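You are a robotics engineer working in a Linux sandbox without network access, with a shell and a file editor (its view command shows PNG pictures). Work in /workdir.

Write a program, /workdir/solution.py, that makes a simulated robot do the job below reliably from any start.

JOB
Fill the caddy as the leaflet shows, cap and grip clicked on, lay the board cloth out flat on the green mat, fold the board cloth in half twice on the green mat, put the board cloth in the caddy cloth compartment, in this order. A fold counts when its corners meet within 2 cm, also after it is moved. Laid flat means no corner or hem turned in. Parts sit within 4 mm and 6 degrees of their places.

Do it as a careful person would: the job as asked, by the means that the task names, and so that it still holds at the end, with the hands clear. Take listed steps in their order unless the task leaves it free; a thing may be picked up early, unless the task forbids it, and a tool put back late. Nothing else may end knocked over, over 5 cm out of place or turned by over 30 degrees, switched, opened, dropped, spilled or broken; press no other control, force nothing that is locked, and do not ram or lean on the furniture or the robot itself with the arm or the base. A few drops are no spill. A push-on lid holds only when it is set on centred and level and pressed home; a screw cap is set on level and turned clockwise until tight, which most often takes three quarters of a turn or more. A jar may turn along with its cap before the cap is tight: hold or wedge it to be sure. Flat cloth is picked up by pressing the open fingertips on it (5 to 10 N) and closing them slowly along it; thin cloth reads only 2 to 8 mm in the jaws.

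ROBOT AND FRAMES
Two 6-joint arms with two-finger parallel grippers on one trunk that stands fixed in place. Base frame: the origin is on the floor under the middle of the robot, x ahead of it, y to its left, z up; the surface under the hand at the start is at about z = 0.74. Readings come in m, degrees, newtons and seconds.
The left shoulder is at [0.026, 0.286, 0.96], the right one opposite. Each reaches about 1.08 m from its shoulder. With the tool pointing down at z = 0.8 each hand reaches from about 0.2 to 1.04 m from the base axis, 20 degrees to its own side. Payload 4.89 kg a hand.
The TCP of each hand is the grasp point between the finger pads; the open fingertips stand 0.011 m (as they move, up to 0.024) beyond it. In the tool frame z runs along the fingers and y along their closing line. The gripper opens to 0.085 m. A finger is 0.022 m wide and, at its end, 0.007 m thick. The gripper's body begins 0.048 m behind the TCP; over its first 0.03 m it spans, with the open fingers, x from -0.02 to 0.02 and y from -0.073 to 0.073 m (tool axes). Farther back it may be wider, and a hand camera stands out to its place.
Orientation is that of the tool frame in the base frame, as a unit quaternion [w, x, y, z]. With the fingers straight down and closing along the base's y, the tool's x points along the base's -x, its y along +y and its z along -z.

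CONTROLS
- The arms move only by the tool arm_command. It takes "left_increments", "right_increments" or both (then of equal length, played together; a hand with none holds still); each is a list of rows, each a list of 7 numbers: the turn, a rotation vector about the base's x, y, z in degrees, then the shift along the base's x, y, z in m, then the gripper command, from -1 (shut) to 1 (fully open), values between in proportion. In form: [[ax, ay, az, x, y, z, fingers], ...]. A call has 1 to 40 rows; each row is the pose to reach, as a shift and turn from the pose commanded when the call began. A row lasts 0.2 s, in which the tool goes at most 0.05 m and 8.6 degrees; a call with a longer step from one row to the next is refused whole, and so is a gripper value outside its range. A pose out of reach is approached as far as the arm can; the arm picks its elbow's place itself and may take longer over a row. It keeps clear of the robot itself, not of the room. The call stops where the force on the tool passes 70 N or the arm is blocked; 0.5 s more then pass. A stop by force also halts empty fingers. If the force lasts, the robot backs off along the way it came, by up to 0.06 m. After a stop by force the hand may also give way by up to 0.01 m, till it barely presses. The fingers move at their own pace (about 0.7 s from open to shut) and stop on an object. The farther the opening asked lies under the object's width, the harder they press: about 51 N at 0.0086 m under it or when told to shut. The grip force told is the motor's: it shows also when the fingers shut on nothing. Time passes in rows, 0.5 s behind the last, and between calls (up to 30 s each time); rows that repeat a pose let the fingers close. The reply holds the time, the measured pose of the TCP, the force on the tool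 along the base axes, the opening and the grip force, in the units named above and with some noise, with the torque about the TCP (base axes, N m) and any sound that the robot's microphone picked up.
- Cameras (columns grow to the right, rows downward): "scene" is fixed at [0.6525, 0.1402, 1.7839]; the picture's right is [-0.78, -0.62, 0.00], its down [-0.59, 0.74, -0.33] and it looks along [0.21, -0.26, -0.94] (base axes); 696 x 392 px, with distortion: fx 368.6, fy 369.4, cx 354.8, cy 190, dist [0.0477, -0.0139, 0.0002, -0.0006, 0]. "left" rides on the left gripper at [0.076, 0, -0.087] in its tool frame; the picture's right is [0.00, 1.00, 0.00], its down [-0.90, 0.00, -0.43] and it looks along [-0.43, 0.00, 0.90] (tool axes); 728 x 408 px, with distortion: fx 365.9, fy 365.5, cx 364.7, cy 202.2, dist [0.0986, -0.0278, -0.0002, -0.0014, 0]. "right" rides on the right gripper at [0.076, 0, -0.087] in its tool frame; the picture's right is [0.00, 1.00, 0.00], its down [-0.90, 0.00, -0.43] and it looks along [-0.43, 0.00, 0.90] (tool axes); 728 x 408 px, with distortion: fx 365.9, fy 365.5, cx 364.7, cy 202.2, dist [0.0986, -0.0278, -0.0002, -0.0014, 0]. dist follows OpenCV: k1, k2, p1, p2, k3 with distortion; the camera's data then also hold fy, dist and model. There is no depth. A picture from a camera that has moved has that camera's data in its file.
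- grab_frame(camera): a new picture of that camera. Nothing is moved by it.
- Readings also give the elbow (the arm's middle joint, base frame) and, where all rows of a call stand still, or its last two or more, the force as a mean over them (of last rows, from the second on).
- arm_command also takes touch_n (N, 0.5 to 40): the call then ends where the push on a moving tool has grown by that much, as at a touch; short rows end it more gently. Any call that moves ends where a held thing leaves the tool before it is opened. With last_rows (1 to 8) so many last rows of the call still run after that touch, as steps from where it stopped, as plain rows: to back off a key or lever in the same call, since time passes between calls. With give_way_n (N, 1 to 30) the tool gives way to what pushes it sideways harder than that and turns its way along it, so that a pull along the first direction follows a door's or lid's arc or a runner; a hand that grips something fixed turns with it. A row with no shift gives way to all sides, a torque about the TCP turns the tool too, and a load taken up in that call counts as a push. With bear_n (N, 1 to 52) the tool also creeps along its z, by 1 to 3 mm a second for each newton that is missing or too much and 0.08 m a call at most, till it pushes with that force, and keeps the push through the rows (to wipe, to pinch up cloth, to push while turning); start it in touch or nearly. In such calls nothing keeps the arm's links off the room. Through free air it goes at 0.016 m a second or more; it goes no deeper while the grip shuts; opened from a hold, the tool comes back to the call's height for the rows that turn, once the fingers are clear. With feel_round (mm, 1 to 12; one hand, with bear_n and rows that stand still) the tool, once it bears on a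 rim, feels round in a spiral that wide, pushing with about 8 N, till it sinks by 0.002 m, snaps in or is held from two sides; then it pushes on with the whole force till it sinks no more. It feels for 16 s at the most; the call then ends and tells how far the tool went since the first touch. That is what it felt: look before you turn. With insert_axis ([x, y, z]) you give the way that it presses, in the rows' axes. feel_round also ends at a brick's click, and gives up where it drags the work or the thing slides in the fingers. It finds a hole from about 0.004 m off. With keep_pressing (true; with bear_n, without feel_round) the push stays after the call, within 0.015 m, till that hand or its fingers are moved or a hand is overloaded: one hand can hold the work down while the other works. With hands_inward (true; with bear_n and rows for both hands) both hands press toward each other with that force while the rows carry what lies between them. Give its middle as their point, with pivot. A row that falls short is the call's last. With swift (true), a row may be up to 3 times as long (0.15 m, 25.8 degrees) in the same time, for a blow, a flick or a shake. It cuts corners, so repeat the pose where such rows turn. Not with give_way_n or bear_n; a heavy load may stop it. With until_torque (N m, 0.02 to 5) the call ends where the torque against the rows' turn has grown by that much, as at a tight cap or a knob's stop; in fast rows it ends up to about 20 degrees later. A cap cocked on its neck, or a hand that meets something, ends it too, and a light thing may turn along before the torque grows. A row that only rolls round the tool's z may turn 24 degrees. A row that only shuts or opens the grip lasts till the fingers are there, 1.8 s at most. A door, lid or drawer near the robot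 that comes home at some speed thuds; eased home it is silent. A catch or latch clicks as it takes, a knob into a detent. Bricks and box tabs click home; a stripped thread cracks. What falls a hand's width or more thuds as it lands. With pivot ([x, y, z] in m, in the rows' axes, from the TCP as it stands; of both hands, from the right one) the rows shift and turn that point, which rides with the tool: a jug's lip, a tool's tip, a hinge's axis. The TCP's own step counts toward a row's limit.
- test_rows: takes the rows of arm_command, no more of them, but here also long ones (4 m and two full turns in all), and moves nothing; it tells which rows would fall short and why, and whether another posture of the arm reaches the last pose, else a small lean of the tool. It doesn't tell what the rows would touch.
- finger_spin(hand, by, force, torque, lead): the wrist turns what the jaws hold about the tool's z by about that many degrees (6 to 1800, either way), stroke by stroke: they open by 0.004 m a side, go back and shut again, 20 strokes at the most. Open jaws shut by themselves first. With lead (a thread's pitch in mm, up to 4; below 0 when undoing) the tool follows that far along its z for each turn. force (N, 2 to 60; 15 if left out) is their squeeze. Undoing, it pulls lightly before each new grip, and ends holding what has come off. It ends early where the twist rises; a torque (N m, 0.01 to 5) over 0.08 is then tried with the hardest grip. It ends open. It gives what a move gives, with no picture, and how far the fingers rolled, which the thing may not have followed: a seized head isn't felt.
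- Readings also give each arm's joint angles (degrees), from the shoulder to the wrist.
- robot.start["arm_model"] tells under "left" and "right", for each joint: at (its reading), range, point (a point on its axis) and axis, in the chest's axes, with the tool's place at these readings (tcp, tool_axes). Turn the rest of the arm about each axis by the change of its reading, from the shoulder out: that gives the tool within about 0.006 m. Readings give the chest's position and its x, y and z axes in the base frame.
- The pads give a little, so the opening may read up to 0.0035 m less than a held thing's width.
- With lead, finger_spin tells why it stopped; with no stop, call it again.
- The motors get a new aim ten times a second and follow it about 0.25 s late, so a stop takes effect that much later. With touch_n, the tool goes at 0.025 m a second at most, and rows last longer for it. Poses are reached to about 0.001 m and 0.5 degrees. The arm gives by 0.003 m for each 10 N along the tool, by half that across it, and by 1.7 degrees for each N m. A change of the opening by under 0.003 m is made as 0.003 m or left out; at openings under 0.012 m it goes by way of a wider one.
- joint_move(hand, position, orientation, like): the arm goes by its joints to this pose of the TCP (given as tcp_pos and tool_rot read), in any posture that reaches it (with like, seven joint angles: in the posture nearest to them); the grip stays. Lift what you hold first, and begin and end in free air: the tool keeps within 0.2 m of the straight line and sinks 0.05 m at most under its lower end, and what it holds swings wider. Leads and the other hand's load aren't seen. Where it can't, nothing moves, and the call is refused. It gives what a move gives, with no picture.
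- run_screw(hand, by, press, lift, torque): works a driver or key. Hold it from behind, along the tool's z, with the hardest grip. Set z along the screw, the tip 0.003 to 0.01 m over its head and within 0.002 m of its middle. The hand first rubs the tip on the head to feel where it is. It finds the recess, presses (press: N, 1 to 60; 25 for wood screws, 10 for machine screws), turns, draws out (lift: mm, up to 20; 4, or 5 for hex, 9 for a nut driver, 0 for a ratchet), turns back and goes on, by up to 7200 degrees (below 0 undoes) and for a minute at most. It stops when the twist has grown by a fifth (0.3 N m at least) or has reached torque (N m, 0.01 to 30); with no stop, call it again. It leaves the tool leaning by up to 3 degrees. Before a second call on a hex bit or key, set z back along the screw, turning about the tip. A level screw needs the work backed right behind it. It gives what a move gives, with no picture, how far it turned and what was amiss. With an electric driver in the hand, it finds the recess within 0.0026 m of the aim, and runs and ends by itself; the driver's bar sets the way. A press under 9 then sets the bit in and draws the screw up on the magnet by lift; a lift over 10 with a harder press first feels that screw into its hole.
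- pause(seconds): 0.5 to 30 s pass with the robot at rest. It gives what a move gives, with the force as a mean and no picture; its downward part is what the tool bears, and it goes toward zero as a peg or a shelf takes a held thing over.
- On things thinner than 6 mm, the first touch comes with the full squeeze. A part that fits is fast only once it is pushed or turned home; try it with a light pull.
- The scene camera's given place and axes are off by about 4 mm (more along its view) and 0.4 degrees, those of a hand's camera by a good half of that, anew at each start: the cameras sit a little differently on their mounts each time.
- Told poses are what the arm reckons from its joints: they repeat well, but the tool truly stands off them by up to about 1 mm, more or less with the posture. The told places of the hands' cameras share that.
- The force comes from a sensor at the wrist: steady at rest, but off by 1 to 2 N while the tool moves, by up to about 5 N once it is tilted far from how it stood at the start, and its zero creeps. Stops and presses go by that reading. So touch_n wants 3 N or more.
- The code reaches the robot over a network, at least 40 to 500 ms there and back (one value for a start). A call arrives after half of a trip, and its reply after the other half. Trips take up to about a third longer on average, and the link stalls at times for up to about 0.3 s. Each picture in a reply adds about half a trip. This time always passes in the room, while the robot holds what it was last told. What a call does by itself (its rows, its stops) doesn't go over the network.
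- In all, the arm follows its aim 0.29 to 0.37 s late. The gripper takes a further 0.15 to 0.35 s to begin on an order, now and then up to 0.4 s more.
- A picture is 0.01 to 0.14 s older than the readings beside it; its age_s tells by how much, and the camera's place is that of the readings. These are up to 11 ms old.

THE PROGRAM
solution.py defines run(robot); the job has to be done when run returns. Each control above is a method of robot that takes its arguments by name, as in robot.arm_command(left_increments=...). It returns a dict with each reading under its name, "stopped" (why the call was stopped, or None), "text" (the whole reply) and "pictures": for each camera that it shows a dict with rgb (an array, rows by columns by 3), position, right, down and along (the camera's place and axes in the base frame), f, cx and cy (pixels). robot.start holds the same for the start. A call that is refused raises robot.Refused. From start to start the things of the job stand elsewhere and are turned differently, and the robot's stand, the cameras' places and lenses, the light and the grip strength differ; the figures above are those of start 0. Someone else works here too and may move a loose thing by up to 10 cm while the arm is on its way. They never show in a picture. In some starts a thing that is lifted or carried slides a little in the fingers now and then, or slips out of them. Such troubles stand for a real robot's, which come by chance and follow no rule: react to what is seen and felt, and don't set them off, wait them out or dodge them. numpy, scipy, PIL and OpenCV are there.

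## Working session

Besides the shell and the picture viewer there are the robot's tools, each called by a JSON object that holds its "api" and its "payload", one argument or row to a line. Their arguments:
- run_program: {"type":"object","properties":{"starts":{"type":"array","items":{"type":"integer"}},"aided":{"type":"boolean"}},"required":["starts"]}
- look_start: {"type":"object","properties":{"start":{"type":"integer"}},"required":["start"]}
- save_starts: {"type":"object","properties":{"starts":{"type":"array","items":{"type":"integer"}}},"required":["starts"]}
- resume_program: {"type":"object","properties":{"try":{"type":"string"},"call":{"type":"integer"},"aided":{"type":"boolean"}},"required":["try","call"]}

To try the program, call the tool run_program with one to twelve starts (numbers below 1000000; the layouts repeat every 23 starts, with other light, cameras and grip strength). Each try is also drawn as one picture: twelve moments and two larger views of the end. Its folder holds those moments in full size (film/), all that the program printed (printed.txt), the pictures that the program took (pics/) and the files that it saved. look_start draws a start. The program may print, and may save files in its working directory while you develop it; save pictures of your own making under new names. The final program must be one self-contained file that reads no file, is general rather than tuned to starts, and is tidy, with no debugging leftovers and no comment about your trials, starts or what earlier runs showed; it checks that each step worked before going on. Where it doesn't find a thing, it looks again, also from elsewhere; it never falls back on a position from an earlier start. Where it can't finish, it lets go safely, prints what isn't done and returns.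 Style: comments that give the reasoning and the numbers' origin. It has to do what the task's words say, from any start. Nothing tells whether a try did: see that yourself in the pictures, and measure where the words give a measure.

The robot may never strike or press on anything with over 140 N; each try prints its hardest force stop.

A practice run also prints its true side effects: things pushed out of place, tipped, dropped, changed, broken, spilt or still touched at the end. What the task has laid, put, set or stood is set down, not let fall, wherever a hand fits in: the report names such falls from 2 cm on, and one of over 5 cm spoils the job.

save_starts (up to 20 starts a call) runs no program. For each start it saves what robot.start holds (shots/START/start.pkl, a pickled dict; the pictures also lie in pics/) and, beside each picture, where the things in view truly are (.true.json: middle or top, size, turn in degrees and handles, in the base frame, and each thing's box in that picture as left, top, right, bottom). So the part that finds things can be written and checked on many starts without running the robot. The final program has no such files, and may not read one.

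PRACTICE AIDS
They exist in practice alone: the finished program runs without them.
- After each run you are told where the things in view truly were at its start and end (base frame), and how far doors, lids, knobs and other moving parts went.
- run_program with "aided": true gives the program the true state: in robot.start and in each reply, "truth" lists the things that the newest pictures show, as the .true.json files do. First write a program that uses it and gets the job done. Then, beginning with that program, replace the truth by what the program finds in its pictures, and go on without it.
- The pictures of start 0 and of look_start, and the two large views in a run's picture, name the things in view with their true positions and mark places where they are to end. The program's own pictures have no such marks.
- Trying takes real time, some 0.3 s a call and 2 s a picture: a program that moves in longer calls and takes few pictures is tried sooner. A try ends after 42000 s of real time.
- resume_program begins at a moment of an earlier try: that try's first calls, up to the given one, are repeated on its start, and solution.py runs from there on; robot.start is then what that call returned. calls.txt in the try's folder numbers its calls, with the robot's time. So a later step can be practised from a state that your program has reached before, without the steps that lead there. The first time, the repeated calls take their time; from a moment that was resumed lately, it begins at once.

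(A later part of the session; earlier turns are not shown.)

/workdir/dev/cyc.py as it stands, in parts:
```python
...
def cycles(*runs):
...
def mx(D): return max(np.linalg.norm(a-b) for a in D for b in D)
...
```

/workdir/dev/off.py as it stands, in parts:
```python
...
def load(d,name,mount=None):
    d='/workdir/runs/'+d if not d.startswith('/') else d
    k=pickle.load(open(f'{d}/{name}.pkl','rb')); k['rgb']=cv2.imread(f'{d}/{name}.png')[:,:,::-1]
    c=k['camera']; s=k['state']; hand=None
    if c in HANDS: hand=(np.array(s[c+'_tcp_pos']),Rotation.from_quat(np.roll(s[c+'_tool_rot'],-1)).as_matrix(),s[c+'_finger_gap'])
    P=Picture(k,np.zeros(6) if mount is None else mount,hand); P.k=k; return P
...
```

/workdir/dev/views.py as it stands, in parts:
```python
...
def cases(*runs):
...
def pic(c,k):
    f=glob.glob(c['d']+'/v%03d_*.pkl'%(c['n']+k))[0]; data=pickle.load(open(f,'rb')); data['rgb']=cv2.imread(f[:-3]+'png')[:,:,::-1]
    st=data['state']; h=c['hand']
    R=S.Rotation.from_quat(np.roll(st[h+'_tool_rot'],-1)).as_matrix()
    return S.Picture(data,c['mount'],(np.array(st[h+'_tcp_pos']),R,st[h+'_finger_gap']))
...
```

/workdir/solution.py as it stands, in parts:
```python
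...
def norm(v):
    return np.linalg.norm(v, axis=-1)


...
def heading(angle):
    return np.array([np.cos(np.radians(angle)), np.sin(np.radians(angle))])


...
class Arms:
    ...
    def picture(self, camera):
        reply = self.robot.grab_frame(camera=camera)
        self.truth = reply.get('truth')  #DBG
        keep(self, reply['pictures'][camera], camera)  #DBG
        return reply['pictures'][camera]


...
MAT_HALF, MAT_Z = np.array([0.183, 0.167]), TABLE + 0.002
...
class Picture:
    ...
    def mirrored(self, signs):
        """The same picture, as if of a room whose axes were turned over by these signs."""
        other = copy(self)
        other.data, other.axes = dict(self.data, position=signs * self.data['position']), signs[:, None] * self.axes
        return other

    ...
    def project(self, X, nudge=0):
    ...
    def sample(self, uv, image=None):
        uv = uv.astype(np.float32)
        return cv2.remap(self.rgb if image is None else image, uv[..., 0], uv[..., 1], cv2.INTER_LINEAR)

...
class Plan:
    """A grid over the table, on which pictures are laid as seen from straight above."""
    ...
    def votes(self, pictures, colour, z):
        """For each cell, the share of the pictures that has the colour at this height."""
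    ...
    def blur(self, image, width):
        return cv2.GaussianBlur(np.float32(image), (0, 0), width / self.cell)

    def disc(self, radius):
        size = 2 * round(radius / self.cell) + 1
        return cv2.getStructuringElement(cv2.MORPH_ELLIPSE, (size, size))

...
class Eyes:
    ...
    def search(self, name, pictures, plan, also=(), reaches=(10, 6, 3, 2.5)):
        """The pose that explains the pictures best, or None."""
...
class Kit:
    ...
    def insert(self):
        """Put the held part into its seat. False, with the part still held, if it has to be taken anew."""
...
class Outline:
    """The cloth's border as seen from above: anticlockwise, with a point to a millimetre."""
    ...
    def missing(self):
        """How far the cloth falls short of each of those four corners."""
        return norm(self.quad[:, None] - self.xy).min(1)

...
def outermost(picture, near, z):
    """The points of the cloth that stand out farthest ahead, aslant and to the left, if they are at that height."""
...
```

View /workdir/dev/a.png

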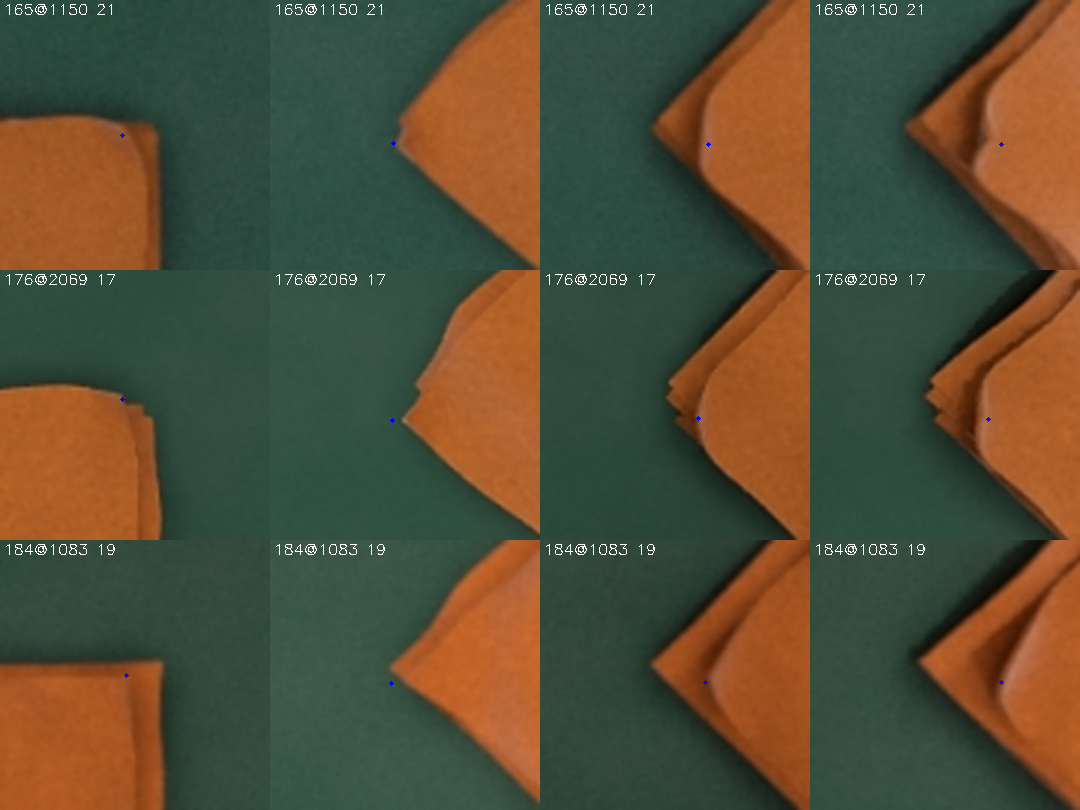

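```bash
cd /workdir && cat > dev/gape.py <<'E'
import sys; sys.path.insert(0,'/workdir/dev')
from views import *
from solution import heading, norm
def gape(picture, corner, thr=0.06, pct=25):
    inward, ways = np.arange(-0.004, 0.04, 0.0005), heading(np.arange(190, 261, 2)).T
    xy = corner[:2] + inward[:, None, None] * ways
    rgb = picture.sample(picture.project(np.dstack([xy, np.full(xy.shape[:2], corner[2])])))
    light = np.log(np.maximum(cv2.blur(rgb[..., 0], (3, 1)), 0.05))
    step = light[4:] - light[:-4]
    edge = step[5:-5] - np.maximum(step[10:], 0) > thr
    return np.percentile((edge * inward[7:-7, None]).max(0), pct)
out=[]
for c in cases(*sys.argv[1:]):
    if c['tag']=='edge': continue
    m=np.array([c['way'],1,1]); p=pic(c,1).mirrored(m); z=c['floor']+0.002
    o=S.outermost(p,(c['corner']*m)[:2],z)
    off=np.array(re.search(r'\[(.*?)\]',c['line'])[1].split(),float)
    C=c['C']; top=C[C[:,2].argmax()]
    out.append((c['tag'],round(1000*norm(C-top).max()),round(1000*c['true']),round(norm(off)),*[round(1000*gape(p,o[1],t)) for t in (0.05,0.08)]))
for tag in ('FOLD2','STOWED'):
    print(tag,' | '.join('%d(%d) %d g%d,%d'%o[1:] for o in sorted(out) if o[0]==tag))
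E
python3 dev/gape.py 101 125 127
```

```text
FOLD2 6(8) 7 g8,1 | 6(9) 7 g3,2 | 7(8) 6 g6,4 | 7(8) 8 g9,2 | 7(9) 6 g8,2 | 7(11) 8 g10,10 | 8(10) 8 g10,5 | 8(10) 9 g11,7 | 8(13) 1 g8,2 | 9(9) 8 g9,8 | 9(9) 10 g10,3 | 9(10) 5 g6,6 | 9(11) 7 g10,1 | 9(11) 10 g3,3 | 9(12) 8 g8,7 | 9(14) 8 g7,2 | 10(10) 8 g10,10 | 10(10) 10 g10,10 | 10(11) 8 g12,2 | 10(11) 11 g10,3 | 10(13) 12 g3,1 | 10(15) 11 g11,10 | 11(11) 11 g11,2 | 11(13) 8 g12,9 | 11(14) 6 g12,9 | 11(15) 9 g12,3 | 12(12) 9 g8,8 | 12(12) 9 g10,10 | 12(12) 9 g11,10 | 12(12) 9 g12,11 | 12(13) 8 g12,8 | 12(15) 12 g15,2 | 13(13) 7 g7,7 | 13(13) 7 g10,10 | 13(13) 9 g14,13 | 13(13) 10 g11,10 | 13(13) 10 g16,14 | 13(13) 12 g16,15 | 13(15) 7 g13,12 | 14(14) 10 g12,11 | 14(14) 12 g16,16 | 14(14) 15 g23,22 | 14(15) 12 g12,1 | 14(17) 11 g15,14 | 14(17) 12 g11,3 | 16(21) 12 g14,5 | 16(21) 18 g19,18 | 17(17) 18 g14,14 | 17(21) 16 g5,3 | 19(19) 6 g11,10 | 19(19) 18 g23,22 | 19(19) 20 g20,20 | 19(32) 15 g16,15 | 20(20) 9 g14,13 | 20(20) 16 g14,14 | 20(27) 21 g3,2 | 21(21) 2 g21,21 | 21(21) 5 g22,22 | 21(21) 12 g12,11 | 22(22) 20 g19,19 | 24(24) 6 g3,3 | 24(24) 25 g24,3 | 25(25) 5 g7,7 | 25(34) 28 g4,3 | 26(26) 2 g22,21 | 26(26) 13 g14,14 | 27(27) 27 g3,3 | 27(41) 22 g2,1 | 27(41) 31 g16,3 | 29(29) 17 g13,2 | 33(33) 30 g24,24
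STOWED 8(11) 6 g2,1 | 9(12) 1 g7,2 | 9(15) 8 g10,8 | 10(10) 4 g6,2 | 10(11) 2 g3,3 | 10(13) 7 g3,2 | 11(13) 2 g6,1 | 11(14) 5 g7,3 | 11(15) 0 g2,2 | 12(12) 11 g12,12 | 12(13) 11 g14,11 | 12(15) 8 g2,2 | 12(16) 4 g3,1 | 12(16) 4 g3,2 | 13(13) 2 g8,2 | 13(13) 5 g4,3 | 13(15) 11 g12,9 | 13(16) 3 g2,2 | 13(17) 13 g20,14 | 13(18) 9 g3,3 | 14(14) 10 g10,10 | 14(15) 10 g10,7 | 14(18) 11 g8,8 | 14(18) 12 g3,2 | 15(15) 10 g12,6 | 15(15) 12 g13,12 | 15(17) 3 g10,10 | 15(17) 9 g10,2 | 15(20) 15 g5,5 | 16(16) 10 g12,3 | 16(20) 11 g14,3 | 17(17) 12 g10,10 | 17(17) 13 g15,14 | 18(18) 8 g11,3 | 18(18) 12 g3,3 | 20(20) 18 g19,19 | 20(20) 20 g17,1 | 21(21) 15 g12,12 | 23(23) 21 g22,2 | 34(34) 8 g9,8 | 41(44) 34 g12,12
```

```bash
cd /workdir && cat > dev/flats.py <<'E'
import sys,glob,re,cv2,numpy as np,ast
ims=[]; allv=[]
for run in sys.argv[1:]:
  for d in sorted(glob.glob('/workdir/runs/%s_start*'%run)):
    for l in open(d+'/log.txt'):
        if l.startswith('  pic'): n=int(l.split()[1][1:4])
        m=re.match(r'TRUE look (\d+) (\[\[.*\]\]) open ([\d.]+) top ([\d.]+) pairs (.*)',l)
        if m: last=m
        if l.startswith('FLAT'):
            P=ast.literal_eval(last[5]); allv.append((float(last[3]),P[0],P[4],round(1000*float(last[4]))-742))
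            c=cv2.imread(d+'/t%03d.png'%n)[95:435,130:470].copy()
            cv2.putText(c,'%s %s s%d d%d z%d'%(d[-3:],*allv[-1]),(50,170),0,0.5,(255,255,255),1); ims.append((allv[-1],c))
print(' '.join('%d/%d/%d/%d'%(round(100*v[0]),*v[1:]) for v in sorted(allv)))
ims=[c for _,c in sorted(ims,key=lambda x:x[0])[:8]]
cv2.imwrite('/workdir/dev/a.png',np.vstack([np.hstack(ims[k:k+4]) for k in (0,4)]))
E
python3 dev/flats.py 125 127
```

```text
98/289/407/11 98/290/412/16 98/291/409/12 98/292/416/6 98/293/410/12 98/293/413/14 99/288/411/9 99/288/412/8 99/290/414/9 99/290/414/11 99/291/407/11 99/291/413/15 99/291/414/7 99/292/414/6 99/292/415/9 99/292/417/8 99/293/415/8 99/293/415/11 99/293/416/10 99/294/418/6 99/295/419/6 100/284/405/9 100/288/408/19 100/288/413/18 100/289/413/12 100/290/413/18 100/290/414/8 100/290/414/10 100/291/409/10 100/291/410/11 100/291/412/9 100/291/414/12 100/291/416/14 100/292/414/10 100/292/415/9 100/292/415/10 100/292/416/7 100/292/417/6 100/293/412/8 100/293/412/8 100/293/413/7 100/293/414/10 100/293/416/7 100/293/416/7 100/293/417/4 100/293/417/12 100/293/418/7 100/294/414/10 100/294/416/6 100/294/417/6 100/294/418/5 100/294/418/7 100/294/418/8 100/294/418/10 100/294/419/7 100/295/417/7 100/295/419/4 100/295/419/6 100/295/419/6 100/295/419/6 100/296/417/8 100/296/418/7 100/296/419/5 100/296/419/6 100/296/419/6 100/296/419/6
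```

View /workdir/dev/a.png

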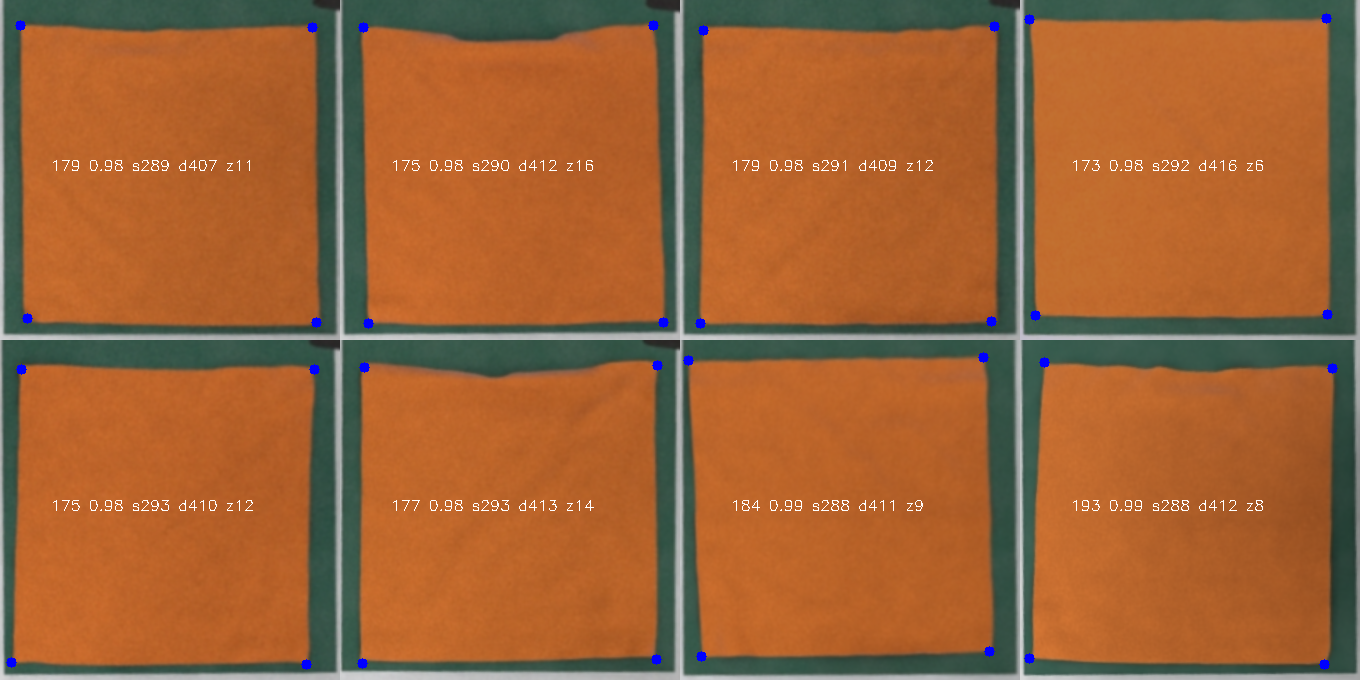

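```bash
cd /workdir && cat > dev/dents.py <<'E'
import sys; sys.path.insert(0,'/workdir/dev')
from views import *
from solution import *
out=[]
for run in sys.argv[1:]:
  for d in sorted(glob.glob('/workdir/runs/%s_start*'%run)):
    for l in open(d+'/log.txt'):
        if l.startswith('mat '): mount=np.array(l.split('[')[-1].strip(' ]\n').split(),float)
        if l.startswith('  pic'): n=int(l.split()[1][1:4])
        m=re.match(r'TRUE look (\d+) (\[\[.*\]\]) open ([\d.]+) top ([\d.]+) pairs (.*)',l)
        if m: last=m
        if l.startswith('FLAT'):
            C=np.array(ast.literal_eval(last[2])); p=pic(dict(d=d,n=n,hand='left',mount=mount),0)
            plan=Plan(C.mean(0)[:2]-0.3,C.mean(0)[:2]+0.3,0.001)
            mask=cv2.morphologyEx(np.uint8(plan.votes([p],'orange',MAT_Z+0.001)>0.5),cv2.MORPH_CLOSE,plan.disc(0.002)); o=Outline(plan,mask)
            hull=cv2.convexHull(np.float32(1000*o.xy))
            dd=np.array([cv2.pointPolygonTest(hull,tuple(1000.*q),True) for q in o.xy]); k=dd.argmax(); q=o.xy[k]-o.middle
            out.append((round(dd.max(),1),'NFRL'[2*int(abs(q[1])>abs(q[0]))+int(q[abs(q).argmax()]>0)],round(100*float(last[3])),round(1000*float(last[4]))-742,round(o.area*1e4),round(1000*o.missing.max()),round(1000*C[:,2].max())-742,d,n))
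print(' | '.join('%.1f%s %d z%d a%d m%d c%d'%o[:7] for o in sorted(out)))
pickle.dump(out,open('/workdir/dev/dents.pkl','wb'))
E
python3 dev/dents.py 125 127
```

```text
1.8R 100 z4 a862 m3 c2 | 1.8R 100 z12 a868 m3 c12 | 2.0L 99 z8 a861 m4 c5 | 2.0L 100 z4 a874 m4 c1 | 2.0L 100 z7 a865 m4 c7 | 2.0L 100 z8 a873 m3 c8 | 2.1N 99 z9 a863 m6 c1 | 2.2F 100 z6 a868 m3 c2 | 2.2L 100 z6 a870 m3 c1 | 2.2N 100 z18 a871 m4 c18 | 2.2R 100 z18 a866 m4 c18 | 2.3L 99 z9 a860 m4 c3 | 2.5F 100 z10 a867 m4 c9 | 2.5F 100 z10 a868 m4 c10 | 2.5F 100 z12 a866 m5 c12 | 2.5L 100 z7 a861 m4 c4 | 2.6F 100 z9 a860 m6 c6 | 2.6R 100 z10 a862 m3 c10 | 2.6R 100 z10 a862 m4 c10 | 2.7F 98 z6 a858 m4 c4 | 2.8F 100 z7 a850 m3 c3 | 2.8F 100 z8 a867 m4 c8 | 2.8N 100 z10 a859 m3 c10 | 2.8R 100 z6 a860 m3 c2 | 2.8R 100 z6 a863 m3 c6 | 2.9F 100 z10 a870 m3 c10 | 2.9L 99 z9 a858 m4 c3 | 2.9L 100 z5 a864 m4 c1 | 3.0F 100 z6 a868 m3 c3 | 3.0R 100 z8 a854 m3 c6 | 3.2L 100 z12 a862 m4 c11 | 3.3R 100 z5 a868 m3 c1 | 3.5F 100 z19 a856 m4 c19 | 3.6F 100 z7 a863 m4 c7 | 3.6R 99 z6 a852 m4 c4 | 3.8L 100 z6 a867 m4 c1 | 3.9F 99 z6 a861 m3 c1 | 3.9F 100 z6 a853 m4 c2 | 3.9F 100 z8 a860 m3 c8 | 4.0R 100 z6 a861 m3 c3 | 4.1F 99 z11 a850 m4 c11 | 4.2R 100 z8 a849 m4 c7 | 4.4F 100 z7 a856 m4 c2 | 4.5F 99 z8 a860 m4 c7 | 4.5F 100 z9 a849 m4 c9 | 4.5R 99 z11 a847 m6 c5 | 4.7F 100 z6 a864 m4 c6 | 4.9L 100 z7 a850 m4 c6 | 5.0F 100 z7 a859 m3 c4 | 5.0F 100 z7 a861 m4 c6 | 5.2F 100 z9 a856 m8 c1 | 5.5F 98 z12 a858 m4 c12 | 5.5F 99 z10 a854 m4 c8 | 5.5F 100 z10 a848 m4 c7 | 5.8F 98 z12 a854 m3 c12 | 5.8F 99 z7 a861 m4 c5 | 5.9F 99 z6 a861 m3 c3 | 6.0F 98 z11 a860 m5 c11 | 6.2N 100 z11 a856 m6 c10 | 7.0F 99 z8 a855 m5 c1 | 7.2F 100 z7 a855 m3 c5 | 12.6F 99 z11 a848 m6 c6 | 13.6F 99 z15 a849 m3 c14 | 14.7F 100 z14 a850 m4 c5 | 15.5F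 98 z14 a845 m5 c4 | 15.5F 98 z16 a843 m4 c1
```

```bash
cd /workdir && python3 - <<'E'
import pickle,cv2,numpy as np
o=sorted(pickle.load(open('dev/dents.pkl','rb')))[::-1]
ims=[]
for r in [x for x in o if x[1]=='F'][:15]:
    c=cv2.imread(r[7]+'/t%03d.png'%r[8])[100:175,130:470]; c=cv2.resize(c,None,fx=1.4,fy=1.4); cv2.putText(c,'%.1f %s'%(r[0],r[7][-3:]),(60,95),0,0.5,(255,255,255),1); ims.append(c)
cv2.imwrite('dev/a.png',np.vstack([np.hstack(ims[k:k+3]) for k in range(0,15,3)]))
E
```

```text
(no output)
```

View /workdir/dev/a.png

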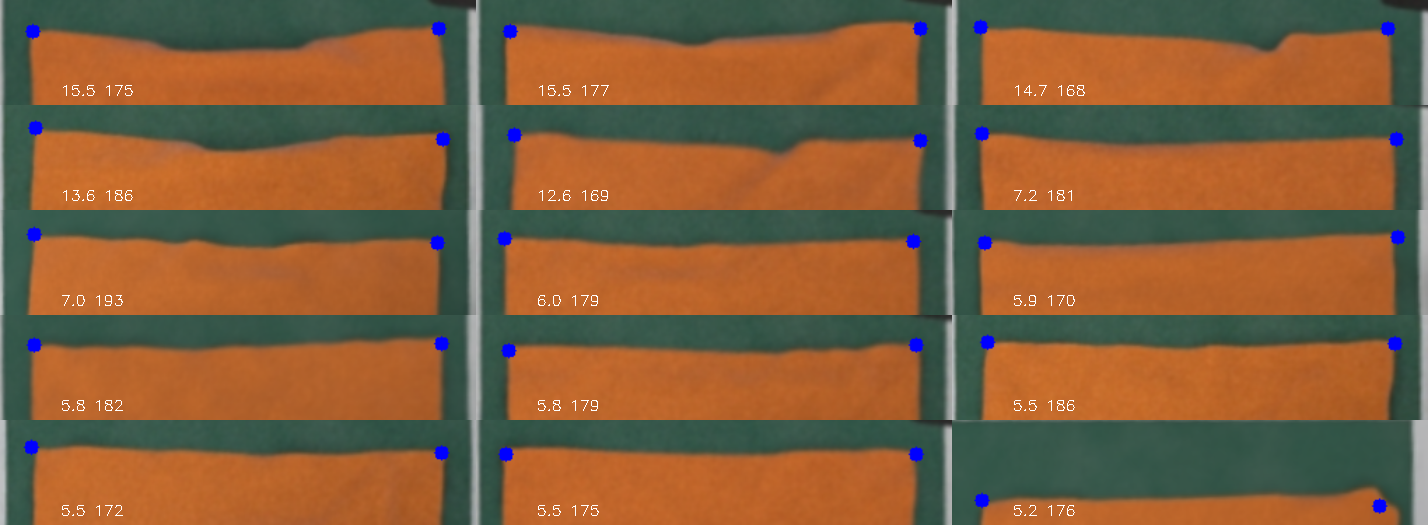

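```bash
cd /workdir && python3 - <<'E'
import sys; sys.path.insert(0,'/workdir/dev')
from cyc import *
R=[]
for c in cycles('101','125','127'):
    z=(c['flat'][:,2]-742).round().astype(int)
    F=[D for k,D in c.get('all',[]) if k=='FOLD2']
    f=c.get('fold1')
    if z.max()>=10 or (F and F[0][:,2].max()-742>=14):
        print(c['id'],z,None if f is None else (f[:,2]-742).round().astype(int),((F[0][:,2]-742).round().astype(int),round(mx(F[0]))) if F else '')
E
```

```text
101_131 [ 3  1 11  1] [4 1 1 8] (array([ 1,  2,  4, 13]), 14)
101_148 [ 1  1 12  1] [3 1 1 6] (array([ 1,  1,  1, 12]), 24)
101_151 [10  1  1  4] [13  1  1  7] (array([ 1,  3,  3, 10]), 12)
101_155 [11  1  1  8] [13  5  6  8] (array([ 1,  2,  9, 12]), 13)
101_157 [ 1  4 11  4] [4 1 1 7] (array([ 1,  2,  3, 10]), 19)
101_158 [ 3  2 12 15] [ 8  3  1 18] (array([ 1,  3,  3, 27]), 26)
125_169 [1 6 6 6] [4 2 1 9] (array([ 1,  7, 10, 20]), 20)
125_170 [1 1 1 1] [2 2 1 1] (array([ 4,  1, 16,  4]), 208)
125_171 [ 3  1 11  1] [4 2 1 3] (array([1, 2, 3, 4]), 14)
125_172 [ 1  1 12  1] [3 1 1 1] (array([1, 3, 3, 5]), 8)
125_173 [ 6  8 19  1] [10  1  1  2] (array([1, 3, 3, 7]), 13)
125_174 [ 1  1  1 10] [ 8  5  4 12] (array([ 1,  1,  9, 17]), 24)
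127_165 [ 4  1  1 12] [ 7  4  1 14] (array([ 1,  1,  5, 19]), 21)
127_165 [ 5  1  1 10] [ 8  5  3 14] (array([ 1,  1,  7, 20]), 33)
127_175 [12  3  3  1] [12  1  1  1] 
127_175 [10  2  4  1] [11  1  1  2] (array([1, 2, 3, 6]), 11)
127_176 [ 2  1  7 10] [ 4  1  1 12] (array([ 1,  1,  2, 15]), 17)
127_179 [ 9  1 12  1] [10  4  1  3] (array([ 1,  3,  7, 10]), 15)
127_179 [ 3 11  4  7] [9 1 2 9] 
127_180 [ 1 10  1  1] [3 1 2 4] (array([1, 9, 5, 6]), 41)
127_181 [ 1 18  1  1] [1 1 1 1] 
127_181 [ 1 18  1  1] [1 1 2 2] (array([1, 5, 6, 6]), 9)
127_183 [1 2 1 4] [ 2  1  7 11] (array([ 2,  4,  9, 14]), 13)
127_183 [1 1 1 1] [11 11  5  6] (array([ 1,  3, 13, 14]), 17)
127_184 [ 1  2  1 11] [ 2  1  2 13] (array([ 1,  2,  7, 19]), 19)
127_185 [10  1  1  1] [12  1  2  1] (array([ 1,  8, 11, 11]), 34)
127_186 [ 1  1 14 11] [ 2  1  1 13] (array([ 1,  3,  1, 14]), 26)
```

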